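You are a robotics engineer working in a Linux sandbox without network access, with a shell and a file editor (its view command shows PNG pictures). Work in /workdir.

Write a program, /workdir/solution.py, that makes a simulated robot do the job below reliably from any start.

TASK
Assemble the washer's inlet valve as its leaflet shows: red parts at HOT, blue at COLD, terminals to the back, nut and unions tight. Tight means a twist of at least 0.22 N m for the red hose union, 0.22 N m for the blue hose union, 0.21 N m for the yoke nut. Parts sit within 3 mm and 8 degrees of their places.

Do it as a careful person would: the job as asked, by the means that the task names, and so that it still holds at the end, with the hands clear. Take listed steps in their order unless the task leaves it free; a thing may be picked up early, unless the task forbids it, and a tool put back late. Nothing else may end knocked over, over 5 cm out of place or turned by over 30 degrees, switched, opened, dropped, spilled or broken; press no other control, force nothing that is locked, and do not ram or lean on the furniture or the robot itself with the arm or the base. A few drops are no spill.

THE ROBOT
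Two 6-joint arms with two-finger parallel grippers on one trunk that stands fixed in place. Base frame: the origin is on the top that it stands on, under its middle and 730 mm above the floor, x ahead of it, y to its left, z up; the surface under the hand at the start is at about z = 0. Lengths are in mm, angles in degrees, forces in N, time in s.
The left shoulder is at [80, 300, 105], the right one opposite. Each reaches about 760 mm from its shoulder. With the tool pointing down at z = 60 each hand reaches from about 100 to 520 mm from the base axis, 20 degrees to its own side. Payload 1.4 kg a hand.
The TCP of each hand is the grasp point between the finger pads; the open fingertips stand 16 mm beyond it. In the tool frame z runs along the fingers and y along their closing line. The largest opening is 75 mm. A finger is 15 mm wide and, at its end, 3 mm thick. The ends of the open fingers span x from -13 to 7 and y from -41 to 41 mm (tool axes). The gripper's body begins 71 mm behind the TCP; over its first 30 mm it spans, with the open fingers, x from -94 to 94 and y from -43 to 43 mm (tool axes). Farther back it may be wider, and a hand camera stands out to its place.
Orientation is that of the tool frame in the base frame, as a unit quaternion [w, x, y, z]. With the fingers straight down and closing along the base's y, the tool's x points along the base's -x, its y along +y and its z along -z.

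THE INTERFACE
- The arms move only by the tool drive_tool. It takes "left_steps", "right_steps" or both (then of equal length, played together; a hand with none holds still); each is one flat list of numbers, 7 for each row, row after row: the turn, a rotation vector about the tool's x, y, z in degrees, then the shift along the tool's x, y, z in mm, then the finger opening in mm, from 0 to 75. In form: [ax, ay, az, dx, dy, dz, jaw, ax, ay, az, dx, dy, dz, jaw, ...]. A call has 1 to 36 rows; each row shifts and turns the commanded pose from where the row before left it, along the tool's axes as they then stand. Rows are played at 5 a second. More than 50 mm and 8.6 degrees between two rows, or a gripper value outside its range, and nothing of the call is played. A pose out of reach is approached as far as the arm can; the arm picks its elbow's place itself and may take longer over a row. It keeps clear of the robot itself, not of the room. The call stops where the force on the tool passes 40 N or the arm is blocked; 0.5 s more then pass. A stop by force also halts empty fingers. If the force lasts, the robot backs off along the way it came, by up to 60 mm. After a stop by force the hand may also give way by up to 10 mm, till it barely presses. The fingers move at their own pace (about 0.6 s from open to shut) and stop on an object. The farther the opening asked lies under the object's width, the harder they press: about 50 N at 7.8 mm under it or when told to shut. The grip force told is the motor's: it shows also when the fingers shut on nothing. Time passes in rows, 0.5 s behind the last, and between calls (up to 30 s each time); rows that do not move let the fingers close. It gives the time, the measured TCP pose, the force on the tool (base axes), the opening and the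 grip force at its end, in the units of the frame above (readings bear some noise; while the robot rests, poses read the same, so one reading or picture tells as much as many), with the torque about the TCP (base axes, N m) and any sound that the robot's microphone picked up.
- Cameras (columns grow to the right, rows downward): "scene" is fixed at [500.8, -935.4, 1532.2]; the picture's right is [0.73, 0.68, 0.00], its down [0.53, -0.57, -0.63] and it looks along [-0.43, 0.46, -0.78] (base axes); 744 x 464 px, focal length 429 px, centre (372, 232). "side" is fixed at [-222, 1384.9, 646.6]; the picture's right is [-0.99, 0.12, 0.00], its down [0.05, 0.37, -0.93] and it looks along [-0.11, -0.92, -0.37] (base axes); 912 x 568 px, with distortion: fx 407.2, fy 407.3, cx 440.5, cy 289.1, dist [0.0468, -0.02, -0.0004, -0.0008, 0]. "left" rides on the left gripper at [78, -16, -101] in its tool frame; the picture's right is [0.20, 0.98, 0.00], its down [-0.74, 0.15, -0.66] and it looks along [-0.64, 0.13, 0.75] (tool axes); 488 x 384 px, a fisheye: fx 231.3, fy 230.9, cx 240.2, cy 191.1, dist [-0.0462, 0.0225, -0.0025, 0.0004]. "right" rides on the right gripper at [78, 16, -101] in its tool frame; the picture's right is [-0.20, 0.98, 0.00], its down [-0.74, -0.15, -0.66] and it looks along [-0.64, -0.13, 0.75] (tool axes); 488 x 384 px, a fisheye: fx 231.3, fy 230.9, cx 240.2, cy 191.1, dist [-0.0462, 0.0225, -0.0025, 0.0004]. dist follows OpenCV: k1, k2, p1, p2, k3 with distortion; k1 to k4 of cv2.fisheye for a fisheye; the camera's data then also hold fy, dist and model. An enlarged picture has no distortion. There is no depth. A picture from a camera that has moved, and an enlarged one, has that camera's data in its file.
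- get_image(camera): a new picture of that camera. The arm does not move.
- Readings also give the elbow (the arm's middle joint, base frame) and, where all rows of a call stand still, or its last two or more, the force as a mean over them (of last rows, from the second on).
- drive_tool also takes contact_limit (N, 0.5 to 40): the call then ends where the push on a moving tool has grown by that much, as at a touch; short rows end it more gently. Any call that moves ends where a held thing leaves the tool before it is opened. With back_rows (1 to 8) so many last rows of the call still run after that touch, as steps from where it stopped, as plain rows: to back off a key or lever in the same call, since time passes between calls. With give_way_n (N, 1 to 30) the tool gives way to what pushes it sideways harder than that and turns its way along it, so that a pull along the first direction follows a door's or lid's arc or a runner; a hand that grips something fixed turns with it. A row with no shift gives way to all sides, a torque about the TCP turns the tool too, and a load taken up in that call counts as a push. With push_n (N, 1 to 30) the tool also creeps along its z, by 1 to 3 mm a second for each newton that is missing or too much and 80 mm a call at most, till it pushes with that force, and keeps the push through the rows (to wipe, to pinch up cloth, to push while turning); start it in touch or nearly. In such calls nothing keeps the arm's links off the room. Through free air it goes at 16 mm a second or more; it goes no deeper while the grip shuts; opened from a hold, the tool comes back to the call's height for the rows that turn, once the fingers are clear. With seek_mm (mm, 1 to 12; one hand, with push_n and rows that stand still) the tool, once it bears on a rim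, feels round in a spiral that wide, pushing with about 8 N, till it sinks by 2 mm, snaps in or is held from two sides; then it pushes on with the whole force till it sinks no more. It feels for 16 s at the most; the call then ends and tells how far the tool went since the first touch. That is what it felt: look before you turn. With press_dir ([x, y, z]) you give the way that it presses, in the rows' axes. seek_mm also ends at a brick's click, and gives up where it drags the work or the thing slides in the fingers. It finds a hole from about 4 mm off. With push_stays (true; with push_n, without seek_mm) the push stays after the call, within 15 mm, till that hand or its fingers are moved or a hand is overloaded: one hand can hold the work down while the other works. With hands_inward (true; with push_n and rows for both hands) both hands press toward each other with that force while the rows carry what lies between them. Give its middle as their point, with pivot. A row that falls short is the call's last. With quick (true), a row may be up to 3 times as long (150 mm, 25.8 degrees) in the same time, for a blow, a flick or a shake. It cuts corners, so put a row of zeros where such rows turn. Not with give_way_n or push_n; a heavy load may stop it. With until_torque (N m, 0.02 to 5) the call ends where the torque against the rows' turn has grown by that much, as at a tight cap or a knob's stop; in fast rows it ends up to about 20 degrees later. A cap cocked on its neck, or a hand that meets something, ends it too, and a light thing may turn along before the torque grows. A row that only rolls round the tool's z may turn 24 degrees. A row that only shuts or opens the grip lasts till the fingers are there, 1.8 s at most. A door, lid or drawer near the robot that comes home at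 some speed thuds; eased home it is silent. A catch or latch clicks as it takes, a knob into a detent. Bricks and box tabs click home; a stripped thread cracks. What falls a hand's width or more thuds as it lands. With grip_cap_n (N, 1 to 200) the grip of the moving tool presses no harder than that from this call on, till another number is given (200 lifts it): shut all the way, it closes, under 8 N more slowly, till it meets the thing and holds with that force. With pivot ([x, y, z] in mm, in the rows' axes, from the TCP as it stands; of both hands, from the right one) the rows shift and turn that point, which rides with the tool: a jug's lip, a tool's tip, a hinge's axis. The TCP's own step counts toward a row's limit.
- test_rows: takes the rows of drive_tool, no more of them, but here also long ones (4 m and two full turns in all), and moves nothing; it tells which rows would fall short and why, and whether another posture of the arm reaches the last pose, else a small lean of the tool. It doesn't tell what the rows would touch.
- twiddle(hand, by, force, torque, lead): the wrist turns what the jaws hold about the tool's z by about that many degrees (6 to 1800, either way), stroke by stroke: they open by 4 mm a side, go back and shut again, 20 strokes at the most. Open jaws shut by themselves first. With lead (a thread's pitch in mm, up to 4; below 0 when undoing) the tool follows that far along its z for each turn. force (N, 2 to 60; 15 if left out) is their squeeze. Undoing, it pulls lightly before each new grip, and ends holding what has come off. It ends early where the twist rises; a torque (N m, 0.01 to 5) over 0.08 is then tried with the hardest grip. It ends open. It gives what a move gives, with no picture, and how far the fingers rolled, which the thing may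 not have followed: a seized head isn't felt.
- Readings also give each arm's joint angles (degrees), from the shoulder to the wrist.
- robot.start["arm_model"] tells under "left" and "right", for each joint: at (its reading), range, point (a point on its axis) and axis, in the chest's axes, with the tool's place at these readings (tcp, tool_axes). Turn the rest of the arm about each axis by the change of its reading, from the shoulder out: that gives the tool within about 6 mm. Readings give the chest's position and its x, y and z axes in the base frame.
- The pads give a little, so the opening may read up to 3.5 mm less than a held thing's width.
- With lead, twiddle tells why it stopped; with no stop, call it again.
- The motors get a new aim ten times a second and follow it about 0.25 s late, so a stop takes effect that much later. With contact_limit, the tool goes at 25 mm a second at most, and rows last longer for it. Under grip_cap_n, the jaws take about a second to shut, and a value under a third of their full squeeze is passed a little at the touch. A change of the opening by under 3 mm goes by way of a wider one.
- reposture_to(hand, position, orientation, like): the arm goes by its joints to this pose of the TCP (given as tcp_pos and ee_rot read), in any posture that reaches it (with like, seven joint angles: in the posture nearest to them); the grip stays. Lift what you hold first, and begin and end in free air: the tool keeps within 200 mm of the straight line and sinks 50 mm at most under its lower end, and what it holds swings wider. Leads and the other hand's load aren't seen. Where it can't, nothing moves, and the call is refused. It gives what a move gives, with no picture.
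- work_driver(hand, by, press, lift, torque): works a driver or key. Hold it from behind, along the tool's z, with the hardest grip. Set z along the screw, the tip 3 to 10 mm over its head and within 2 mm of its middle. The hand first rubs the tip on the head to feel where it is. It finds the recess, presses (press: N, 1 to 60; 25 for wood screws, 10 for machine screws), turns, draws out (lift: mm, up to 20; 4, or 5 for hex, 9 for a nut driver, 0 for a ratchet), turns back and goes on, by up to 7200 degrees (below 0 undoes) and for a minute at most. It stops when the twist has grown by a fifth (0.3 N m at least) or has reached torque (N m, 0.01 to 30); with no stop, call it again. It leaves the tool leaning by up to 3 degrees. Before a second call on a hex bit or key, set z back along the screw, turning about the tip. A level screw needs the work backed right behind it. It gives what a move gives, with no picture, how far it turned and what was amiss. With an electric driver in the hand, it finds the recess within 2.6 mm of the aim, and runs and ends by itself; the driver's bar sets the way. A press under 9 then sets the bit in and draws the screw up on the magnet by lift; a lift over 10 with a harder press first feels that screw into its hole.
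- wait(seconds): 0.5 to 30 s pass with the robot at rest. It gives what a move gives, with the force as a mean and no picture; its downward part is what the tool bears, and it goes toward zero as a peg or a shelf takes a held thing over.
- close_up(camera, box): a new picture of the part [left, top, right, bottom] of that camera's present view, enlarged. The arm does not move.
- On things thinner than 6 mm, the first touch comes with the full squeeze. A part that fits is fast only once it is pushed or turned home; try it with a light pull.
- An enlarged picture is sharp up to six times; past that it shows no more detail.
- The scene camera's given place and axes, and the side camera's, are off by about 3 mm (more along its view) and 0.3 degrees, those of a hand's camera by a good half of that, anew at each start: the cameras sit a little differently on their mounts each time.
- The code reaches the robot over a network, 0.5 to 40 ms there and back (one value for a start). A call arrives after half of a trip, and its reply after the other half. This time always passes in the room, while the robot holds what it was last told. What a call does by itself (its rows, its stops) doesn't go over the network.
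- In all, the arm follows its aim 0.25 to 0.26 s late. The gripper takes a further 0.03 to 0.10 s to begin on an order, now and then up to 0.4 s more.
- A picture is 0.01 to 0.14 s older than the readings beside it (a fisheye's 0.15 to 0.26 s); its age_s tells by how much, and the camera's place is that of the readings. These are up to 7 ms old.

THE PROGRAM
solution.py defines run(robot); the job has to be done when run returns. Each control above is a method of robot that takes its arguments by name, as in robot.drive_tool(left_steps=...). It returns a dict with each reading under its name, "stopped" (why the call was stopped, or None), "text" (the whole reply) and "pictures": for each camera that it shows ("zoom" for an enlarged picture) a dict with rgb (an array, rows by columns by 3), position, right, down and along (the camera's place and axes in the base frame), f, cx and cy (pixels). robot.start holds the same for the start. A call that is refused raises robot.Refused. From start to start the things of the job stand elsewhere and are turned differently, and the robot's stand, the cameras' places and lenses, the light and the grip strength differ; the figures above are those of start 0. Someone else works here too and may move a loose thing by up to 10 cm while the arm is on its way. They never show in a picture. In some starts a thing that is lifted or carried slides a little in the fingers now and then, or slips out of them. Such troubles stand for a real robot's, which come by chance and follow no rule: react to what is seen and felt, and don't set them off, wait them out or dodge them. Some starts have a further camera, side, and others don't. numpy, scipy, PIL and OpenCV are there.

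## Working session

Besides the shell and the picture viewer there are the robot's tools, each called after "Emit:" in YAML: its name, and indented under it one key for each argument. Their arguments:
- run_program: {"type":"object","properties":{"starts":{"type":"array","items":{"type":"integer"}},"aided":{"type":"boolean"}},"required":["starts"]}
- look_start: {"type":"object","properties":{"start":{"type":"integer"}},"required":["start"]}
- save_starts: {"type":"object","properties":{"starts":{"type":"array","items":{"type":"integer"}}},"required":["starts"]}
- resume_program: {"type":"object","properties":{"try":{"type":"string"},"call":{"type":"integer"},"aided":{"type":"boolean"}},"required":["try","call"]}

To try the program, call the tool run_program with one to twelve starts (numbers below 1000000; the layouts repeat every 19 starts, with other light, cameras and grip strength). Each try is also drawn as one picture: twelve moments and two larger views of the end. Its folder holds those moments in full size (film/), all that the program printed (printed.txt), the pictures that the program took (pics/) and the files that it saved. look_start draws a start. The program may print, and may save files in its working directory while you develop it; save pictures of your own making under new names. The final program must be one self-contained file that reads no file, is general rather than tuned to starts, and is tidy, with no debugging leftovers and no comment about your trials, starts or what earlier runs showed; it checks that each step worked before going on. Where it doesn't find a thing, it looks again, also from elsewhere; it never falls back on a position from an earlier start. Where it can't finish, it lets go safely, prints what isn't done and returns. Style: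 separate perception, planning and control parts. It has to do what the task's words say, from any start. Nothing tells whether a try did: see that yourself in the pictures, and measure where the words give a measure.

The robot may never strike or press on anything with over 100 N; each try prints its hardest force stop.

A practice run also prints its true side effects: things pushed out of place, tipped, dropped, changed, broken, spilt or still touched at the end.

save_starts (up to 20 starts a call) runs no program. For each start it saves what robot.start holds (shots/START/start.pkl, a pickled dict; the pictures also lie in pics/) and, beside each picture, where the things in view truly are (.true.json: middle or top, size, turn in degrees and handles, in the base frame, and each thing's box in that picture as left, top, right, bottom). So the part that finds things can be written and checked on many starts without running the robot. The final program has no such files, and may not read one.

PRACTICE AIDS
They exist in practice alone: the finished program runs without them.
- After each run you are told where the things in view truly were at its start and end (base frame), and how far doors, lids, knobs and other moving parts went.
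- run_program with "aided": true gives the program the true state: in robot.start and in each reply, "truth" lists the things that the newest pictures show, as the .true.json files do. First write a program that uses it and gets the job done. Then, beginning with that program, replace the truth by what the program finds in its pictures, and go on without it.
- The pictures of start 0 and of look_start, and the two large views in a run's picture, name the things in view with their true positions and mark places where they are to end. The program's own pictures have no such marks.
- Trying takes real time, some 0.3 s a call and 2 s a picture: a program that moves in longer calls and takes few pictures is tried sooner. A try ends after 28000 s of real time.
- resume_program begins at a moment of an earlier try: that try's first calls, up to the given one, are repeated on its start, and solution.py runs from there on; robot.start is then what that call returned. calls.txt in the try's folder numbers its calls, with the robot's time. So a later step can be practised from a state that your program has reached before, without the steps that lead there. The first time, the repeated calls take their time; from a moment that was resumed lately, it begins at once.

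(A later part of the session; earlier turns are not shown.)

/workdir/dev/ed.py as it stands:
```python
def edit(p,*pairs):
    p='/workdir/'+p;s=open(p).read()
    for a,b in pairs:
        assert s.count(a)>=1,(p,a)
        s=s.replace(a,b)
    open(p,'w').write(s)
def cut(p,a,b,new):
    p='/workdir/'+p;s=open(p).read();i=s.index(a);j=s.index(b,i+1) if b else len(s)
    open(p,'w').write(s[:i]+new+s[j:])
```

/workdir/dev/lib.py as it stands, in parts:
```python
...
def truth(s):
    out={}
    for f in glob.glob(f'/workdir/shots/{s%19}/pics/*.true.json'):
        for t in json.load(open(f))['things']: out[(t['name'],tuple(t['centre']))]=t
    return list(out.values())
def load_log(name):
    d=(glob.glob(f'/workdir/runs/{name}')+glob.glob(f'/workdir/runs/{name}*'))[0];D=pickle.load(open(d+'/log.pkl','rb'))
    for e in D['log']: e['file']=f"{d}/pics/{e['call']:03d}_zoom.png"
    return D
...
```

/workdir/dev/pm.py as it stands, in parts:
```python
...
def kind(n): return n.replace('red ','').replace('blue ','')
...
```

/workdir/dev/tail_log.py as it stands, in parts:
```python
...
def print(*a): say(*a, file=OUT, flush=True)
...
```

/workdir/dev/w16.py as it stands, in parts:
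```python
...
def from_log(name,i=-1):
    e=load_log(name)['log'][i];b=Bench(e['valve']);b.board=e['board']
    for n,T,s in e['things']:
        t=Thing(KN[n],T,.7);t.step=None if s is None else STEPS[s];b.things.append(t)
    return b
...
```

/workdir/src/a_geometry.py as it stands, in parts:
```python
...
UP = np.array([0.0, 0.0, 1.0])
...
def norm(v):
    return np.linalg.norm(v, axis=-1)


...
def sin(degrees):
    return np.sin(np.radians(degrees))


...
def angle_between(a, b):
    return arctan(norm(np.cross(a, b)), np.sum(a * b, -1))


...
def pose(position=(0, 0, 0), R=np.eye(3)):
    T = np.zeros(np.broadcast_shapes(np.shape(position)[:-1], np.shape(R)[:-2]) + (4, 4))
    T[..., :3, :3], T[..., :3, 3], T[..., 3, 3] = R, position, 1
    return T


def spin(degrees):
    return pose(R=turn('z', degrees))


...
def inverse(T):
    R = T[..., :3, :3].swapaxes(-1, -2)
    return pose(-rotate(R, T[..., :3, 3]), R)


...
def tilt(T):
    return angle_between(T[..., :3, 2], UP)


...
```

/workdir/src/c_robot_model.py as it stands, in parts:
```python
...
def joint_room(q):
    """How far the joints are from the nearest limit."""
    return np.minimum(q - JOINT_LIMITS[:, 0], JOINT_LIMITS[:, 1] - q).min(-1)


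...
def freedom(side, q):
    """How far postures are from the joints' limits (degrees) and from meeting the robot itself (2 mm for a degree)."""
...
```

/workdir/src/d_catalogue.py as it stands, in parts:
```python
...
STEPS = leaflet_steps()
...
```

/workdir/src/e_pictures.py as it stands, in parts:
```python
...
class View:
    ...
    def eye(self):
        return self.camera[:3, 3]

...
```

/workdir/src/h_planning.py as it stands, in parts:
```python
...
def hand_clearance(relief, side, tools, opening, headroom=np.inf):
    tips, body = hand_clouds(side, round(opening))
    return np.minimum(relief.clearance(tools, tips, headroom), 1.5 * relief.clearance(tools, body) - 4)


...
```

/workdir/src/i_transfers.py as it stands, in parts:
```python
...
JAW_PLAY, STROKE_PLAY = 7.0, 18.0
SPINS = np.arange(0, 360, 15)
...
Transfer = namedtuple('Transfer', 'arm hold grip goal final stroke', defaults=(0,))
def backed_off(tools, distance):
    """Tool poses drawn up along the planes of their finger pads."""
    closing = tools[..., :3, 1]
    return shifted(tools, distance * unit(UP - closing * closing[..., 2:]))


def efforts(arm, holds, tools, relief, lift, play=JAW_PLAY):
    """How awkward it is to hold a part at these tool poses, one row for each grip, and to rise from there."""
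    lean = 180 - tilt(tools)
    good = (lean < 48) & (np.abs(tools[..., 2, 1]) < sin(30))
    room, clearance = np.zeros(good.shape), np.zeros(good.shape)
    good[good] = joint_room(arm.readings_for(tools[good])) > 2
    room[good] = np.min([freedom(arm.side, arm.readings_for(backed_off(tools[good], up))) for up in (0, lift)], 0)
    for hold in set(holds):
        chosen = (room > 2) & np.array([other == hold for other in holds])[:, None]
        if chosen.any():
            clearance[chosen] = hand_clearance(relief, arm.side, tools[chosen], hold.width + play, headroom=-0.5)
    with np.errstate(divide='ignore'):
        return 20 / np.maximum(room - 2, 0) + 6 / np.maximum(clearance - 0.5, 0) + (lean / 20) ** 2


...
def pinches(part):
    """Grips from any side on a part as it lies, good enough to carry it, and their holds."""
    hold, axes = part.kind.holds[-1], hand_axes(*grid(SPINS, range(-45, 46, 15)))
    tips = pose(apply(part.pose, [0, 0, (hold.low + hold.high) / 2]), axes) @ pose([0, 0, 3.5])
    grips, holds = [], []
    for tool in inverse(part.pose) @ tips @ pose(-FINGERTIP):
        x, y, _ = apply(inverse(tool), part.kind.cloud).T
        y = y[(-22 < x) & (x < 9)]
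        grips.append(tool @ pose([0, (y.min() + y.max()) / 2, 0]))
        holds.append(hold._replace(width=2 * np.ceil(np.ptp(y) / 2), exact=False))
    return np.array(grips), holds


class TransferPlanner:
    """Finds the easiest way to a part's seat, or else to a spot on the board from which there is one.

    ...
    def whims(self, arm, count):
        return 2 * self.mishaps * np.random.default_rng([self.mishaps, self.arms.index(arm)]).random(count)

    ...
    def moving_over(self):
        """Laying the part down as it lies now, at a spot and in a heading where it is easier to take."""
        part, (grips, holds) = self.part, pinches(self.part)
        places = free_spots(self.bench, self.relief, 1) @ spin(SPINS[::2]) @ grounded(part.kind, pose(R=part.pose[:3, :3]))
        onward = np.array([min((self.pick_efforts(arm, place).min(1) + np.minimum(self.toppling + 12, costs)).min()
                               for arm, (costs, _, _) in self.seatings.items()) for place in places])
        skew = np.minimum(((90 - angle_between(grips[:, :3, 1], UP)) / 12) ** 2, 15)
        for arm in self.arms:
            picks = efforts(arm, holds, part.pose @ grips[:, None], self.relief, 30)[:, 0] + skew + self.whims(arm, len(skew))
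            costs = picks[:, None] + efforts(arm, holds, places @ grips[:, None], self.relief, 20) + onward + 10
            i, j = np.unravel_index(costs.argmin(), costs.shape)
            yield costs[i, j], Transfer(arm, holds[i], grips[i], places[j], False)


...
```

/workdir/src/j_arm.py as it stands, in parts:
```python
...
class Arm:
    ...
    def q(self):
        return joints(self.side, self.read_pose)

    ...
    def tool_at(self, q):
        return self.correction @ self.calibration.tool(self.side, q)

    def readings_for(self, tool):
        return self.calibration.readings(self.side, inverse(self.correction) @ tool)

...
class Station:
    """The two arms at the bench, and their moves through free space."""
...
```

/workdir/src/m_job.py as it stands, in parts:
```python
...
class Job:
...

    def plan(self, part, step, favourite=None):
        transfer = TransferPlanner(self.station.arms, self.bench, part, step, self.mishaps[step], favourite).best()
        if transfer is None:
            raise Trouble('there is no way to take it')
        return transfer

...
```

```bash
cd /workdir; sed -n 165,180p src/b_shapes.py; sed -n 1,75p src/c_robot_model.py; cat dev/w18.py dev/feas.py dev/lib.py dev/w15.py
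```

```text
    def clearance(self, poses, cloud, headroom=np.inf):
        """The widest margin that a cloud keeps at each pose, or -1; downwards, headroom is enough."""
        if len(poses) > 100:
            return np.concatenate([self.clearance(poses[i:i + 100], cloud, headroom) for i in range(0, len(poses), 100)])
        points = apply(poses, cloud)
        (x, y), z = self.cells(points), points[..., 2]
        result, owner = np.full(len(poses), -1.0), np.indices(z.shape)[0]
        for margin in self.MARGINS[::-1]:
            tight = z < self.levels[margin][x, y] + float(min(margin, headroom))
            x, y, z, owner = x[tight], y[tight], z[tight], owner[tight]
            result[(result < 0) & (np.bincount(owner, minlength=len(poses)) == 0)] = margin
        return result


# =============================================================================
# Models: the robot
# =============================================================================

SIDES = {'left': 1, 'right': -1}
SHOULDER_OUT, SHOULDER_Z, ELBOW_ZERO = 20.0, 105.0, 13.75
LINKS = np.array([264.0, 252.25, 74.0])
WRIST_TO_TCP = np.array([44.0, 0.0, 166.3])
JOINT_LIMITS = np.array([[-148, 148], [-88, 118], [28, 175], [-88, 88], [-88, 88], [-118, 118]])
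WIDE_OPEN, NARROW = 75.0, 10.0

# Cross-sections of a finger in the tool frame: z, its span in x, its span beyond half the opening.
FINGER = [(-48.0, (-70.8, 7.2), (3.0, 22.6)), (-38.4, (-53.3, 7.2), (2.5, 18.6)),
          (-11.4, (-28.5, 7.0), (0.66, 7.5)), (15.6, (-5.2, 6.8), (-0.06, 2.83))]
FINGERTIP, FINGERTIP_HALF_WIDTH = np.array([0.8, 0.0, 15.6]), 6.0
PALM = Shape([box((-76, -14), (-58, 58), (-72, -48)), box((-94, -2), (-46, 46), (-200, -68))])
CAMERAS = {side: Shape([box((56, 100), (-22 - 16 * side, 22 - 16 * side), (-125, -79)), box((0, 70), (-20, 20), (-150, -105))])
           for side in SIDES.values()}
STAND = Shape([lathe([(56, 0), (56, 250)])]
              + [solid for y in (300, -300) for solid in (box((24, 96), (y - 100, y + 100), (0, 4)),
                                                          lathe([(42, 0), (42, 60), (56, 60), (56, 150)], x=60, y=y))])


def arm_base(side):
    return np.array([60.0, 300.0 * side, 0.0])


def link_slopes(q):
    return np.cumsum(q[..., 1:4], -1) - [0, ELBOW_ZERO, 0]


def joint_points(side, q):
    """The shoulder, the elbow, the end of the forearm and the middle of the wrist."""
    slopes = link_slopes(q)
    links = np.stack([LINKS * sin(slopes), 0 * slopes, LINKS * cos(slopes)], -1)
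    points = np.cumsum(np.insert(links, 0, [SHOULDER_OUT, 0, SHOULDER_Z], -2), -2)
    return apply(pose(arm_base(side), turn('z', q[..., 0])), points)


def forward(side, q):
    R = turn('z', q[..., 0]) @ turn('y', link_slopes(q)[..., 2]) @ turn('x', q[..., 4]) @ turn('z', q[..., 5])
    return pose(joint_points(side, q)[..., 3, :] + R @ WRIST_TO_TCP, R)


def joints(side, T):
    """The joint angles for a tool pose; out of reach, the elbow comes out past its limit."""
    wrist = T[..., :3, 3] - rotate(T, WRIST_TO_TCP) - arm_base(side)
    swivel = heading(wrist)
    R = turn('z', -swivel) @ T[..., :3, :3]
    slope = arctan(R[..., 0, 2], R[..., 2, 2]) % 360
    out = norm(wrist[..., :2]) - SHOULDER_OUT - LINKS[2] * sin(slope)
    up = wrist[..., 2] - SHOULDER_Z - LINKS[2] * cos(slope)
    upper, fore = LINKS[:2]
    bend = np.degrees(np.arccos(np.clip((out ** 2 + up ** 2 - upper ** 2 - fore ** 2) / (2 * upper * fore), -1, 1)))
    shoulder = arctan(out, up) - arctan(fore * sin(bend), upper + fore * cos(bend))
    return np.stack([swivel, shoulder, bend + ELBOW_ZERO, slope - shoulder - bend - ELBOW_ZERO,
                     arctan(-R[..., 1, 2], norm(R[..., 1, :2])), arctan(R[..., 1, 0], R[..., 1, 1])], -1)


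def joint_room(q):
    """How far the joints are from the nearest limit."""
    return np.minimum(q - JOINT_LIMITS[:, 0], JOINT_LIMITS[:, 1] - q).min(-1)


@lru_cache(maxsize=None)
def hand_outline(side):
    """Points on the hand, and how far each has to stay from the axis of the upper arm."""
    clouds = [np.vstack([shape.vertices, shape.cloud(30)]) for shape in (fingers(45), PALM, CAMERAS[side])]
    return np.vstack(clouds), np.repeat([72, 72, 48], [len(cloud) for cloud in clouds])


def freedom(side, q):
    """How far postures are from the joints' limits (degrees) and from meeting the robot itself (2 mm for a degree)."""
    outline, least = hand_outline(side)
    points, joint = apply(forward(side, q), outline), joint_points(side, q)[..., None, :]
from w16 import *
for name,s,nm in (('027_start7',7,'blue hose union'),('027_start15',15,'strainer'),('027_start7',7,'plunger guide'),('027_start15',15,'plunger guide')):
    b=from_log(name,100);st=Station(Kin(s));st.bench=b;L=load_log(name)['log']
    p=[p for p in b.things if tilt(p.pose)>8 and p.kind.name==nm][0];step=[x for x in STEPS if x.kind is p.kind][0]
    for corr in (0,1):
        arm=st.arms[0];e=min((e for e in L if e['side']==1),key=lambda e:norm(e['tool'][:3,3]-p.middle));arm.correction=np.eye(4)
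        if corr: arm.correction=e['tool']@inverse(arm.tool_at(e['q']))
        t=time.time();tr=TransferPlanner(st.arms,b,p,step,0,None).best();t=time.time()-t
        if tr: q=tr.arm.readings_for(p.pose@tr.grip);print(nm,corr,tr.arm.name,tr.hold,q.round(),freedom(tr.arm.side,q).round(1),round(90-angle_between(tr.grip[:3,1],UP)),chain(st,b,p,step),round(t,1))
        else: print(nm,corr,None)
# offline planning check: every part of some layouts, lying ones in many headings
from lib import *
from sim import Kin
from data import tpose
KN={k.name:k for k in KINDS}
def bench_of(s):
    tr=truth(s);y=[t for t in tr if t['name']=='coil yoke'][0]['centre']
    b=Bench(pose([y[0]+140,y[1]-75.5,48.]));odd=[]
    for t in tr:
        if t['name'] in KN:
            k=KN[t['name']]
            if t['tilt']>5:
                T=grounded(k,pose(R=turn('x',t['tilt'])));T=shifted(T,(np.array(t['centre'])-apply(T,k.shape.middle))*[1,1,0])
            else: T=tpose(t) if k is not YOKE else pose([*t['centre'][:2],20.],turn('z',t['yaw']+90))
            b.things.append(Thing(k,T,.8))
    return b
def chain(st,b,part,step):
    out=[];T0=part.pose
    for _ in range(4):
        P=TransferPlanner(st.arms,b,part,step,0,None);tr=P.best()
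        if tr is None: out.append('NONE');break
        end=tr.goal
        out.append(f"{tr.arm.name[0]}{180-tilt(part.pose@tr.grip):.0f}>{180-tilt(end@tr.grip):.0f}"+('F' if tr.final else f't{tilt(end):.0f}'))
        if tr.final: break
        part.pose=end if tilt(end)>part.kind.tipping+15 else pose([*end[:2,3],12],upright(end)[:3,:3])
    part.pose=T0;return ' '.join(out)
if __name__=='__main__':
  for s in map(int,sys.argv[2:]):
    st=Station(Kin(s));b=st.bench=bench_of(s);t0=time.time()
    for step in STEPS:
        c=b.candidates(step.kind)
        if not c:
            part=Thing(step.kind,b.seat(step),1);b.things.append(part)
        else:
            part=min(c,key=lambda p:-p.middle[1]*step.seat[1,3])
            if tilt(part.pose)>5:
                T0=part.pose;m=part.middle;r=[]
                for a in range(0,360,int(sys.argv[1])):
                    T=pose(m)@spin(a)@pose(-m)@T0;part.pose=T
                    if tilt(T)>80 or apply(T,part.kind.cloud)[:,2].min()>-1 and (apply(T,part.kind.cloud)[:,2]>=b.ground.height(apply(T,part.kind.cloud))-3).all(): r.append(chain(st,b,part,step))
                print(s,step.name,m.round(),round(tilt(T0)),r,flush=True)
            else:
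                r=chain(st,b,part,step)
                if ' ' in r or 'NONE' in r: print(s,step.name,part.middle.round(),r,flush=True)
        part.pose,part.step=b.seat(step),step
import sys,pickle,os,time,glob,json
for f in sorted(glob.glob('/workdir/src/*.py')): exec(compile(open(f).read(),f,'exec'))
from mont import *
np.set_printoptions(precision=2,suppress=True,linewidth=170)
def load_start(s): return pickle.load(open(f'/workdir/shots/{s%19}/start.pkl','rb'))
class FakeRobot:
    def __init__(s,n): s.start=load_start(n)
def overlay(view,items,scale=1,col=(0,255,0)):
    im=cv2.resize(view.rgb,None,fx=scale,fy=scale,interpolation=cv2.INTER_CUBIC)
    for shape,T in items:
        for u in view.outline(shape,T,3/scale/view.scale(T[:3,3]))[1]:
            x,y=np.round((u+.5)*scale-.5).astype(int); im[y,x]=col
    return im
def truth(s):
    out={}
    for f in glob.glob(f'/workdir/shots/{s%19}/pics/*.true.json'):
        for t in json.load(open(f))['things']: out[(t['name'],tuple(t['centre']))]=t
    return list(out.values())
def load_log(name):
    d=(glob.glob(f'/workdir/runs/{name}')+glob.glob(f'/workdir/runs/{name}*'))[0];D=pickle.load(open(d+'/log.pkl','rb'))
    for e in D['log']: e['file']=f"{d}/pics/{e['call']:03d}_zoom.png"
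    return D
def view_of(e,tool=None):
    d=dict(e['data']);d['rgb']=cv2.imdecode(d['rgb'],1) if 'rgb' in d else np.ascontiguousarray(cv2.imread(e['file'])[...,::-1])
    tool=e['tool'] if tool is None else tool
    return View.enlarged(d,tool@e['mount'],[(fingers(e['opening'],0.5),tool),(PALM,tool)])
def recalibrate(D):
    class F: pass
    cal=Calibration();S=D['sightings'];cal.sightings=list(S[:-1]);cal.valve=D['valve']
    side,q,seen,w=S[-1];f=F();f.pose=cal.tool(side,q)@seen;f.information=w.T@w*4
    cal.learn(side,q,f);return cal
def ortho(views,V,z,xs,ys,res=1.0):
    X,Y=np.meshgrid(np.arange(*xs,res),np.arange(*ys,res),indexing='ij')
    P=apply(V,np.stack([X.ravel(),Y.ravel(),0*X.ravel()],1));P[:,2]=z
    best=np.zeros(len(P));out=np.zeros((len(P),3),np.uint8)
    for v in views:
        ok=v.shows(P);d=v.eye-P;q=ok*v.lens.f[0]/norm(d)*unit(d)[:,2]**4
        uv=np.float32(v.project(P)).reshape(*X.shape,2);im=cv2.remap(v.rgb,uv[...,0],uv[...,1],cv2.INTER_LINEAR).reshape(-1,3)
        m=q>best;out[m]=im[m];best[m]=q[m]
    im=out.reshape(*X.shape,3)[::-1,::-1].copy()
    for x in range(int(np.ceil(xs[0]/50))*50,xs[1],50):
        r=int((xs[1]-x)/res)-1;im[r,::6]=(0,255,0);cv2.putText(im,str(x),(2,r),0,.45,(255,255,0),1)
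    for y in range(int(np.ceil(ys[0]/50))*50,ys[1],50):
        c=int((ys[1]-y)/res)-1;im[::6,c]=(0,255,0);cv2.putText(im,str(y),(c,12),0,.45,(255,255,0),1)
    return im
import re,sys,glob,numpy as np
num=lambda s:np.array([float(x) for x in re.findall(r'-?\d+\.?\d*(?:e[-+]?\d+)?',s)])
rows={}
for f in sys.argv[1:]:
    step=None;touch=False;out=[]
    L=open(f+'/out.txt').read().split('\n')
    for i,l in enumerate(L):
        if l.startswith('=='): step=l[3:l.index(' call')];rows.setdefault(step.split(' at')[0],[]).append([f[-7:]+step[-4:]])
        if l.startswith('     line insert') and not L[i+1].startswith('     line insert') and not ('stopped' in L[i+1] and L[i+2].startswith('     line insert')):
            e=num(l[l.index('['):l.index(']')]);j=i+1;p=''
            while L[j].startswith(('     press','      [')):
                if L[j].startswith('     press'): p+=('S' if 'seek' in L[j] else 'p')+'%.0f'%num(L[j][L[j].index('['):L[j].index(']')])[2]
                j+=1
            rows[step.split(' at')[0]][-1].append(f'{np.hypot(*e[:2]):.1f}/{e[2]:.0f}{p}')
for k,v in rows.items():
    print(k)
    for r in v:
        if len(r)>1: print('   ',' '.join(r))
```

```bash
cd /workdir/dev; export OMP_NUM_THREADS=1 OPENBLAS_NUM_THREADS=1; cat w16.py; cat > w19.py <<'E'
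from w16 import *
b=from_log('027_start7',100);st=Station(Kin(7));st.bench=b;L=load_log('027_start7')['log']
p=[p for p in b.things if tilt(p.pose)>8 and p.kind.name=='blue hose union'][0];step=[x for x in STEPS if x.kind is p.kind][0]
print(p.pose, p.middle, [t for t in truth(7) if t['name']=='blue hose union'], b.valve)
arm=st.arms[0];e=min((e for e in L if e['side']==1),key=lambda e:norm(e['tool'][:3,3]-p.middle))
for corr in (0,1):
    arm.correction=np.eye(4)
    if corr: arm.correction=e['tool']@inverse(arm.tool_at(e['q']))
    P=TransferPlanner(st.arms,b,p,step,0,None)
    print('picks',np.sort(P.picks[arm].ravel())[:5])
    grips,holds=pinches(p);tools=p.pose@grips;q=arm.readings_for(tools)
    fr=freedom(1,q);fr2=freedom(1,arm.readings_for(backed_off(tools,30)));cl=np.array([hand_clearance(P.relief,1,t[None],h.width+7,-.5)[0] for t,h in zip(tools,holds)])
    for i in np.argsort(-np.minimum(fr,fr2))[:14]: print(q[i].round(),fr[i].round(1),fr2[i].round(1),joint_room(q[i]).round(1),cl[i],holds[i].width,round(180-tilt(tools[i])),round(90-angle_between(grips[i,:3,1],UP)),tools[i,:3,3].round())
    tools=(p.pose@P.alike@p.kind.grips[:,None]).reshape(-1,4,4);tools=tools[(180-tilt(tools)<60)&(np.abs(tools[:,2,1])<sin(35))];q=arm.readings_for(tools)
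    fr=freedom(1,q);fr2=freedom(1,arm.readings_for(backed_off(tools,30)));cl=hand_clearance(P.relief,1,tools,43,-.5)
    print('exact')
    for i in np.argsort(-np.minimum(fr,fr2))[:14]: print(q[i].round(),fr[i].round(1),fr2[i].round(1),joint_room(q[i]).round(1),cl[i],round(180-tilt(tools[i])),tools[i,:3,3].round())
E
python3 w19.py
```

```text
from feas import *
def from_log(name,i=-1):
    e=load_log(name)['log'][i];b=Bench(e['valve']);b.board=e['board']
    for n,T,s in e['things']:
        t=Thing(KN[n],T,.7);t.step=None if s is None else STEPS[s];b.things.append(t)
    return b
if __name__=='__main__':
  for name,s in (('027_start7',7),('027_start15',15)):
    b=from_log(name,100);st=Station(Kin(s));st.bench=b
    for p in b.things:
        if tilt(p.pose)>8:
            step=[x for x in STEPS if x.kind is p.kind][0]
            print(s,p.kind.name,p.middle.round(),round(tilt(p.pose)),'axis heading',round(heading(p.pose[:3,2])),chain(st,b,p,step))
            if s==7 and 'union' in p.kind.name:
                arm=st.arms[0];rel=Relief(b.shapes(without=p));tools=(p.pose@spin(SPINS)@p.kind.grips[:,None]).reshape(-1,4,4)
                tools=tools[(180-tilt(tools)<60)&(np.abs(tools[:,2,1])<.5)];q=arm.readings_for(tools);ok=joint_room(q)>2;tools,q=tools[ok],q[ok]
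                c=hand_clearance(rel,1,tools,43,-.5);f=freedom(1,q);f2=freedom(1,arm.readings_for(backed_off(tools,40)))
                for i in np.argsort(-np.minimum(f,f2)+100*(c<1))[:12]: print('   ',q[i].round(),round(180-tilt(tools[i])),c[i],f[i].round(1),f2[i].round(1),joint_room(q[i]).round())
[[  0.5   -0.72  -0.48 129.48]
 [ -0.6    0.11  -0.79 365.86]
 [  0.63   0.68  -0.38  23.9 ]
 [  0.     0.     0.     1.  ]] [118.77 348.08  15.48] [{'name': 'blue hose union', 'centre': [134.0, 347.0, 15.0], 'size': [36.0, 36.0, 45.0], 'yaw': -48.0, 'tilt': 113, 'foot_top_z': [-17.0, 47.0]}] [[  1.    -0.02   0.   412.17]
 [  0.02   1.     0.    23.98]
 [  0.     0.     1.    48.  ]
 [  0.     0.     0.     1.  ]]
picks [inf inf inf inf inf]
[ 34.  22. 127.  76.  -3.   3.] -2.3 -1.1 12.3 -5.5 42.0 45 -27 [133. 363.  29.]
[ 44.  23. 127.  76.   1.  -1.] -4.4 -3.4 12.1 -5.5 40.0 45 -13 [131. 365.  29.]
[ 54.  22. 128.  75.   5.  -5.] -5.5 -2.9 12.5 -5.5 38.0 45 1 [130. 367.  29.]
[ 59. -13. 142.  65.   4. -16.] -5.6 -2.8 22.8 -5.5 40.0 15 15 [126. 362.  32.]
[ 63.  21. 129.  75.   8.  -8.] -5.6 -3.1 13.5 -5.5 40.0 45 15 [128. 367.  29.]
[ 62.   4. 136.  69.   7. -12.] -5.7 -3.1 18.8 -5.5 40.0 30 15 [127. 365.  31.]
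[ 24.  21. 129.  75.  -6.   6.] -4.5 -5.8 13.0 -5.5 48.0 45 -40 [135. 357.  29.]
[ 35.   6. 134.  70.  -3.   4.] -6.5 -5.5 18.1 -5.5 40.0 30 -27 [131. 362.  31.]
[ 85.  16. 136.  71.  14. -15.] -7.0 -4.0 16.7 -1.0 48.0 45 42 [118. 366.  29.]
[ 71.   2. 138.  68.  10. -17.] -7.0 -3.5 19.6 0.5 40.0 30 29 [125. 365.  31.]
[ 73.  19. 132.  73.  12. -12.] -7.0 -3.7 14.9 5.0 42.0 45 29 [124. 368.  29.]
[ 53.   6. 135.  70.   4.  -6.] -7.5 -6.5 18.2 -5.5 38.0 30 1 [129. 365.  31.]
[ 66. -15. 144.  65.   6. -23.] -7.0 -7.5 22.7 -4.0 40.0 15 29 [125. 363.  32.]
[ 53. -32. 148.  63.   0. -22.] -6.3 -7.9 24.7 -5.5 40.0 0 15 [126. 359.  33.]
exact
[ 46.  19. 128.  77.  -7. -38.] -4.4 3.7 11.2 -5.5 44 [132. 364.  29.]
[ 44.  15. 130.  75.  -8. -40.] -4.4 3.9 12.5 -5.5 41 [132. 364.  29.]
[ 48.  23. 127.  78.  -5. -37.] -4.5 3.2 9.9 -5.5 48 [132. 365.  28.]
[ 41.  11. 132.  74. -10. -41.] -4.5 4.2 13.8 -4.0 38 [132. 363.  30.]
[ 38.   7. 133.  73. -12. -43.] -4.7 4.1 14.9 3.5 35 [132. 362.  30.]
[ 51.  27. 125.  80.  -4. -36.] -4.7 2.1 8.5 -5.5 52 [131. 366.  27.]
[ 35.   3. 135.  72. -13. -45.] -4.8 3.4 15.9 12.0 33 [132. 361.  31.]
[ 53.  31. 124.  81.  -3. -35.] -4.8 0.9 7.0 -5.5 56 [131. 366.  26.]
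[ 32.  -0. 137.  71. -16. -47.] -4.9 2.7 16.7 12.0 31 [132. 360.  31.]
[ 28.  -4. 138.  71. -18. -49.] -5.0 1.7 17.4 12.0 30 [132. 359.  31.]
[ 55.  35. 122.  82.  -2. -34.] -5.0 -0.3 5.6 -5.5 60 [131. 366.  26.]
[ 55.  15. 131.  73.   9.   8.] -5.0 -4.3 15.2 3.5 39 [128. 366.  29.]
[ 54.  35. 122.  81.   1. -20.] -5.0 0.7 6.7 -5.5 58 [130. 366.  26.]
[ 24.  -7. 140.  70. -20. -52.] -5.0 0.6 17.9 12.0 30 [132. 358.  31.]
picks [24.21 24.23 25.88 43.32 43.61]
[ 56.  22. 130.  74.  12.  -9.] 2.0 2.6 14.1 -5.5 40.0 45 15 [128. 367.  29.]
[ 55.   6. 136.  68.  10. -13.] 1.9 2.5 19.6 -5.5 40.0 30 15 [127. 365.  31.]
[ 28.  24. 126.  76.   0.   3.] 1.3 -0.4 12.2 -5.5 42.0 45 -27 [133. 363.  29.]
[ 47.  23. 127.  75.   8.  -5.] 0.7 -1.0 12.9 -5.5 38.0 45 1 [130. 367.  29.]
[ 64.   3. 139.  67.  13. -19.] -1.9 -1.9 20.5 0.5 40.0 30 29 [125. 365.  31.]
[ 37.  24. 126.  76.   4.  -1.] -0.2 -2.2 12.2 -5.5 40.0 45 -13 [131. 365.  29.]
[ 66.  20. 133.  72.  15. -13.] -2.2 1.2 15.8 5.0 42.0 45 29 [124. 368.  29.]
[ 51. -12. 143.  64.   7. -18.] 0.9 -2.3 23.7 -5.5 40.0 15 15 [126. 362.  32.]
[ 17.  22. 127.  75.  -3.   6.] -0.9 -2.7 12.8 -5.5 48.0 45 -40 [135. 357.  29.]
[ 46.   7. 134.  69.   7.  -8.] -4.0 -3.6 18.8 -5.5 38.0 30 1 [129. 365.  31.]
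[ 29.   7. 133.  70.   0.   4.] -5.5 -4.7 18.4 -5.5 40.0 30 -27 [131. 362.  31.]
[ 44. -10. 141.  64.   5. -11.] -5.7 -5.2 23.6 -5.5 38.0 15 1 [127. 362.  32.]
[ 77.  18. 137.  70.  17. -16.] -7.0 -4.1 17.9 -1.0 48.0 45 42 [118. 366.  29.]
[-13.  15. 136.  71. -14.  16.] -7.5 -7.3 17.5 -5.5 52.0 45 -68 [128. 345.  29.]
exact
[ 42.  24. 126.  78.  -2. -37.] 3.5 3.4 10.0 -5.5 48 [132. 365.  28.]
[ 39.  20. 128.  77.  -4. -39.] 3.4 4.6 11.4 -5.5 44 [132. 364.  29.]
[ 37.  16. 129.  75.  -5. -40.] 3.3 5.7 12.7 -5.5 41 [132. 364.  29.]
[ 34.  12. 131.  74.  -7. -42.] 3.1 6.5 14.0 -4.0 38 [132. 363.  30.]
[ 32.   8. 132.  73.  -9. -44.] 3.0 6.6 15.1 3.5 35 [132. 362.  30.]
[ 29.   5. 134.  72. -11. -46.] 3.0 5.9 16.2 12.0 33 [132. 361.  31.]
[ 25.   1. 136.  71. -13. -48.] 2.9 5.1 17.1 12.0 31 [132. 360.  31.]
[ 45.  27. 125.  77.   3. -21.] 2.7 3.9 10.6 -5.5 49 [131. 366.  28.]
[ 44.  22. 127.  76.   2. -22.] 2.6 5.3 12.4 -5.5 44 [131. 365.  29.]
[ 42.  17. 129.  74.   1. -23.] 2.6 5.5 14.1 -5.5 40 [131. 365.  29.]
[ 41.  13. 131.  72.  -0. -25.] 2.5 5.8 15.8 -1.0 35 [131. 364.  30.]
[ 39.   8. 133.  71.  -1. -26.] 2.5 5.2 17.4 8.0 31 [131. 364.  31.]
[ 35.  -2. 137.  68.  -4. -29.] 2.5 3.4 20.2 3.5 23 [130. 362.  32.]
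[ 37.   3. 135.  69.  -3. -28.] 2.5 4.4 18.9 8.0 27 [130. 363.  31.]
```

```bash
cd /workdir/dev; export OMP_NUM_THREADS=1 OPENBLAS_NUM_THREADS=1; python3 - <<'E'
from ed import *
edit('src/i_transfers.py',
('''def efforts(arm, holds, tools, relief, lift, play=JAW_PLAY):
    """How awkward it is to hold a part at these tool poses, one row for each grip, and to rise from there."""
''','''def efforts(arm, holds, tools, relief, lift, play=JAW_PLAY, reserve=2.0):
    """How awkward it is to hold a part at these tool poses, one row for each grip, and to rise from there."""
'''),
('''    room, clearance = np.zeros(good.shape), np.zeros(good.shape)
''','''    room, clearance = np.full(good.shape, reserve), np.zeros(good.shape)
'''),
('chosen = (room > 2) &','chosen = (room > reserve) &'),
('20 / np.maximum(room - 2, 0)','20 / np.maximum(room - reserve, 0)'),
('''        holds.append(hold._replace(width=2 * np.ceil(np.ptp(y) / 2), exact=False))
    return np.array(grips), holds
''','''        holds.append(hold._replace(width=2 * np.ceil(np.ptp(y) / 2), exact=False))
    for hold, grip in zip(part.kind.holds, part.kind.grips):
        grips += list(spin(SPINS[SPINS % part.kind.period == 0]) @ grip)
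        holds += [hold._replace(exact=False)] * (len(grips) - len(holds))
    return np.array(grips), holds
'''),
('''            picks = efforts(arm, holds, part.pose @ grips[:, None], self.relief, 30)[:, 0] + skew + self.whims(arm, len(skew))
            costs = picks[:, None] + efforts(arm, holds, places @ grips[:, None], self.relief, 20) + onward + 10
            i, j = np.unravel_index(costs.argmin(), costs.shape)
            yield costs[i, j], Transfer(arm, holds[i], grips[i], places[j], False)
''','''            picks = efforts(arm, holds, part.pose @ grips[:, None], self.relief, 30, reserve=-1.0)[:, 0]
            picks += skew + self.whims(arm, len(skew))
            for i in np.argsort(picks)[:25]:
                costs = picks[i] + efforts(arm, [holds[i]], places[None] @ grips[i], self.relief, 20)[0] + onward + 10
                yield costs.min(), Transfer(arm, holds[i], grips[i], places[costs.argmin()], False)
'''))
edit('src/m_job.py',
('''    def plan(self, part, step, favourite=None):
''','''    def plan(self, part, step, favourite=None):
'''))
E
python3 w18.py; time python3 feas.py 60 7 15 11
```

```text
blue hose union 0 None
blue hose union 1 left Hold(low=3, high=15, width=36, headings=(0,), lean=180, squeeze=30, exact=False) [ 35.  -2. 137.  68.  -4. -29.] 2.5 0 l23>23t112 l47>35t30 r15>15F 0.9
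strainer 0 left Hold(low=20, high=30, width=np.float64(26.0), headings=(0,), lean=180, squeeze=30, exact=False) [ 24.  13. 129.  68.   3.  -5.] 1.9 -32 l30>30t95 r46>35t15 l15>15F 0.9
strainer 1 left Hold(low=20, high=30, width=np.float64(26.0), headings=(0,), lean=180, squeeze=30, exact=False) [ 23.  13. 128.  67.   4.  -7.] 6.5 -32 l30>30t95 l45>35t15 l15>15F 0.9
plunger guide 0 left Hold(low=18, high=36, width=22.7, headings=(0,), lean=180, squeeze=30, exact=False) [-35.  -9. 139.  58.   3. -24.] 12.0 0 l8>8t97 r47>35t15 l15>15F 0.9
plunger guide 1 left Hold(low=18, high=36, width=22.7, headings=(0,), lean=180, squeeze=30, exact=False) [-39.  -8. 137.  57.   3. -22.] 13.9 0 l8>8t97 r47>35t15 l20>20F 0.8
plunger guide 0 left Hold(low=18, high=36, width=22.7, headings=(0,), lean=180, squeeze=30, exact=False) [ 2. 49. 58. 51.  1. -9.] 30.1 0 l22>22t98 r39>35t25 l15>15F 0.8
plunger guide 1 left Hold(low=18, high=36, width=22.7, headings=(0,), lean=180, squeeze=30, exact=False) [  2.  52.  53.  52.   0. -11.] 24.6 0 l22>22t98 r39>35t25 l20>20F 0.9
7 plunger guide at HOT [169. 201.  14.] 98 ['r43>35t20 l20>20F', 'r33>35t30 l20>20F', 'l28>35t35 l20>20F', 'l36>35t30 l20>20F', 'r22>22t98 l43>35t20 l20>20F', 'l41>35t25 l20>20F']
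7 hose union at COLD [134. 347.  14.] 113 ['l28>28t113 l43>35t35 r15>15F', 'l34>34t113 r7>7t113 l43>35t35 r15>15F', 'NONE', 'l34>34t113 r43>35t35 r15>15F', 'l33>33t113 r43>35t35 r15>15F', 'l30>30t113 l43>35t35 r15>15F']
15 diaphragm at HOT [204. 126.  14.] 42 []
15 plunger guide at HOT [591. 304.  14.] 98 ['l19>19t98 r43>35t20 l20>20F', 'l30>30t98 r43>35t20 l20>20F', 'l22>22t98 r43>35t20 l20>20F', 'l36>35t30 l20>20F', 'l38>35t25 l20>20F', 'l36>35t30 l20>20F']
15 coil at HOT [ 406. -179.   29.] r5>5t0 l20>20F
15 coil at COLD [480. 181.  29.] l15>15t0 r25>25F
15 strainer at HOT [176. 324.   9.] 90 ['l16>16t90 l45>45F', 'l18>18t90 l45>45F', 'l16>16t90 r45>45F', 'l18>18t90 r45>45F', 'l18>18t90 r45>45F', 'l21>21t90 r45>45F']
15 hose union at COLD [195. 262.  28.] 26 []
11 diaphragm at HOT [566. 356.  11.] 123 ['l30>30t123 r43>35t45 l15>15F', 'l17>17t123 r43>35t45 l15>15F', 'l17>17t123 r43>35t45 l15>15F', 'l30>30t123 r43>35t45 l15>15F', 'l19>19t123 l43>35t45 l15>15F', 'l18>18t123 l43>35t45 l15>15F']
11 coil at HOT [ 341. -330.   29.] r5>5t0 l20>20F
real	0m47.211s
user	0m45.847s
sys	0m1.356s
```

```bash
cd /workdir; python3 dev/w15.py runs/027_start{0,2,3,5,7,10,15}; ls runs | tail -15; for s in 0 2 5 10; do grep -v "^ \|^==" runs/027_start$s/out.txt; done
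```

```text
diaphragm
    _start0 HOT 0.7/3p-1
    _start0COLD 1.1/4p-1
    _start2 HOT 0.2/3p-0
    _start2COLD 0.6/3p-1
    _start3 HOT 0.5/4p-2
    _start3COLD 1.3/2p-0
    _start5 HOT 0.7/3p-0
    _start5COLD 0.5/3p-0
    _start7 HOT 1.3/3p-2
    _start7COLD 0.7/3p-0
    start10 HOT 0.7/3p-1
    start10COLD 0.8/3p-1
    start15 HOT 1.3/9p-6
    start15COLD 0.4/3p-1
plunger
    _start0 HOT 0.4/2p-0
    _start0COLD 0.6/2p-0
    _start2 HOT 0.6/2p-1
    _start2COLD 0.8/4p-0
    _start3 HOT 0.2/2p-1
    _start3COLD 1.1/3p-2
    _start5 HOT 0.6/2p0
    _start5COLD 0.9/3p-2
    _start7 HOT 0.7/2p-1
    _start7COLD 1.1/2p-1
    start10 HOT 1.0/3p-1
    start10COLD 0.4/2p-0
    start15 HOT 1.3/8p0 2.2/12p-1S-0 0.5/4p-1
    start15COLD 1.0/2p-1
plunger guide
    _start0 HOT 1.1/10p-1 1.8/11p-1S-1 2.6/12p-1S-0 1.6/10p1S-0 1.0/12p-0S-7
    _start0COLD 0.4/9p-0 1.0/4p-0
    _start2 HOT 1.6/11p-1 1.5/12p-1S-1 1.9/13p-1S-1 1.5/12p-1S-1 1.3/12p-1S-2 0.9/13p-1S-5 0.7/3p-1
    _start2COLD 0.5/3p-1
    _start5 HOT 0.8/10p-8
    _start5COLD 0.6/3p-1
    _start7 HOT 1.9/8p-0 1.3/13p-1S-2 1.2/10p1S-0 1.4/10p1S-0 1.6/10p1S0 1.1/9p2S-0 1.6/10p1S-0
    start10 HOT 1.2/2p-0
    start10COLD 0.8/2p-0
coil
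    _start0 HOT 1.0/3p-0
    _start0COLD 0.8/3p-0
    _start2 HOT 0.5/3p-1
    _start2COLD 2.1/3p-1
    _start5 HOT 1.0/3p-0
    _start5COLD 0.1/3p-0
    start10 HOT 1.1/2p-0
    start10COLD 1.4/3p-1
yoke
    _start0yoke 0.5/3p-0
    _start2yoke 1.1/3p-1
    _start5yoke 0.4/3p-0
    start10yoke 0.2/6p-0 0.2/5p-0
yoke nut
    _start0 nut 0.9/2p-1
    _start2 nut 0.4/2p-1
    _start5 nut 1.0/2p-1
    start10 nut 0.2/2p-1
strainer
    _start0 HOT 0.5/2
    _start0COLD 0.2/2
    _start2 HOT 0.9/2
    _start2COLD 1.3/2
    _start5 HOT 0.8/2
    _start5COLD 0.6/1
    start10 HOT 0.8/2 0.6/2
    start10COLD 0.0/1
washer
    _start0 HOT 0.1/0
    _start0COLD 0.4/1 0.6/0
    _start2 HOT 0.8/6 0.5/0
    _start2COLD 0.2/0
    _start5 HOT 0.1/1
    _start5COLD 0.8/2 0.3/-0
    start10 HOT 0.5/0
    start10COLD 0.3/1
hose union
    _start0 HOT 0.4/2p-1
    _start0COLD 0.6/9p0 0.6/4p0
    _start2 HOT 1.9/10p-1 1.8/11p-1S-1 1.5/11p-0S-7
    _start2COLD 1.5/8p0 1.5/12p-1S-1 2.5/12p-1S-1 2.3/12p-1S-1 3.1/12p-1S-1 2.2/12p-0S-1 1.7/9p1S-0
    _start2COLD 0.9/10p-1 1.1/11p-1S-1 0.6/12p-1S-1 0.1/12p-0S-1 0.4/10p1S0 1.1/12p-1S-1 0.7/12p-0S-1
    _start2COLD 0.5/8p1 1.4/9p1S-1 0.7/12p-0S-1 3.3/12p-1S-1 2.8/12p-1S-1 1.9/12p-1S-1 1.6/9p1S-0
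    _start2COLD 1.0/9p-0 0.3/7p0S-5
    _start5 HOT 0.1/5p0 1.8/8p-0S-1 1.5/7p-0S-1 1.9/8p-0S-1 1.8/7p-0S-1 2.4/8p-0S-1 2.2/8p-0S-1
    _start5 HOT 0.8/2p-0
    _start5COLD 0.8/3p-0
    start10 HOT 0.3/3p-0
    start10COLD 1.2/2p-0
026_start12
026_start16
026_start4
026_start5
027_start0
027_start10
027_start15
027_start2
027_start3
027_start5
027_start7
027_start8
028_start12
028_start4
029_start7
hose union at COLD: there is no clear way
The valve is assembled.
end call 1007 t 1489.4 real 2009 cpu 229 pics 297
plunger guide at HOT: it does not go in
coil at HOT: it is not where it was
hose union at COLD: it does not go in
hose union at COLD: it does not go in
hose union at COLD: it does not go in
The valve is assembled.
end call 1186 t 2106.9 real 3128 cpu 329 pics 360
hose union at HOT: it does not go in
The valve is assembled.
end call 886 t 1396.0 real 1921 cpu 223 pics 288
The valve is assembled.
end call 873 t 1312.0 real 1741 cpu 212 pics 277
```

```bash
cd /workdir; awk '/== plunger guide at HOT/,/== plunger guide at COLD/' runs/027_start5/out.txt | cut -c1-190 | head -90
```

```text
== plunger guide at HOT call 204 t 250.0 real 388 cpu 76 pics 106
   plan left final at [300. 286.  14.] tilt 0 lean 15 stroke 0.0 [ -3.  -8. 130.  46.  -1.  -1.] [-29.  23.  86.  58.  -3. -13.]
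    recognise 106 [300. 286.  36.] ('plunger guide', array([298.7, 287.1,  12.9]), 1, 0.78) 0.2s
   plan left final at [299. 287.  13.] tilt 1 lean 15 stroke 0.0 [ -3.  -9. 131.  45.   4.  14.] [-29.  23.  87.  57.  -3. -13.]
    recognise 107 [299. 287.  36.] ('plunger guide', array([298.8, 286.3,  12.8]), 0, 0.78) 0.2s
    fit pick plunger guide [108] 0.8 [-0.02  0.9  -0.13  0.06 -0.08 -0.02]
     line pick [-0.15 -0.35  0.41 -0.02  0.26  0.05] F [ 0.2 -1.   1. ] M [0.05 0.05 0.  ] w 51.0 ff 0.0
     shut F [ 0.3 -0.4 -0.7] M [ 0.02  0.   -0.05] w 21.6 ff 31.5
    fit check_load plunger guide [109] 0.81 [ 0.73 -0.03  0.25  0.24  0.2  -0.07]
    anchor right 110 [ 0.17 -0.66 -0.06 -0.18  0.15 -0.02] 
    anchor left 111 [ 0.04 -0.26  0.23 -0.06 -0.06 -0.09] 
    fit check_base plunger [111, 110] 0.68 [ 0.11 -0.16  0.07 -0.3  -0.16  0.1 ]
    anchor right 112 [ 0.05  0.12 -0.1  -0.03  0.   -0.04] 
    anchor left 113 [-0.52  0.31 -0.57 -0.07  0.06 -0.1 ] 
    fit insert plunger guide [113, 112] 0.71 [-0.08 -0.01  0.04 -0.05  0.08 -0.2 ]
     line insert [ 0.64  0.17  0.96 -0.05 -0.06  0.31] F [0.3 0.  2. ] M [0.01 0.04 0.01] w 21.6 ff 31.0
     line insert [-0.87 -0.29 -0.87 -0.02  0.18  0.01] F [ 2.2 -1.   1.1] M [ 0.01  0.06 -0.04] w 21.6 ff 30.9
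     line insert [-0.07  0.43  0.24 -0.05  0.07  0.11] F [ 1.2 -0.7  1.2] M [ 0.01  0.05 -0.02] w 21.6 ff 31.6
     line insert [-0.18  0.35 -0.06 -0.05  0.07 -0.  ] F [ 1.3 -0.8  0.8] M [-0.01 -0.01 -0.04] w 21.6 ff 30.6
      [226] stopped: touch
     line insert [-0.19 -0.8  10.39 -0.31 -0.37 -0.26] F [-2.8  0.5 -0.9] M [ 0.    0.   -0.01] w 21.6 ff 30.5
     press  [-0.43  0.08 -8.28] F [-1.5  1.4  8.7] M [ 0.09 -0.07 -0.02] w 21.6 ff 30.9
    anchor right 114 [-0.21 -0.11  0.27  0.03  0.03  0.03] 
    anchor left 115 [ 1.53  0.44  1.13  0.06 -0.1   0.29] 
    fit insert plunger guide [115, 114] 0.8 [-0.41  0.11  0.04  0.16  0.8  -0.05]
    anchor right 116 [-0.01 -0.02 -0.02 -0.01 -0.02 -0.01] 
    anchor left 117 [-0.49 -0.14 -0.83 -0.08  0.02 -0.04] 
    fit install plunger guide [117, 116] 0.72 [ 0.61 -0.19  0.33 -0.01 -0.32 -0.83]
   seated at [ 0.61 -0.19  0.33 -0.01 -0.32 -1.49]
    TRUE [('plunger guide', [399.0, 110.0, 71.0], -125.0, 0, [48.0, 94.0]), ('valve body', [372.0, 70.0, 60.0], -90.0, 0, [12.0, 109.0])]
== plunger guide at COLD call 233 t 278.3 real 420 cpu 79 pics 118
```

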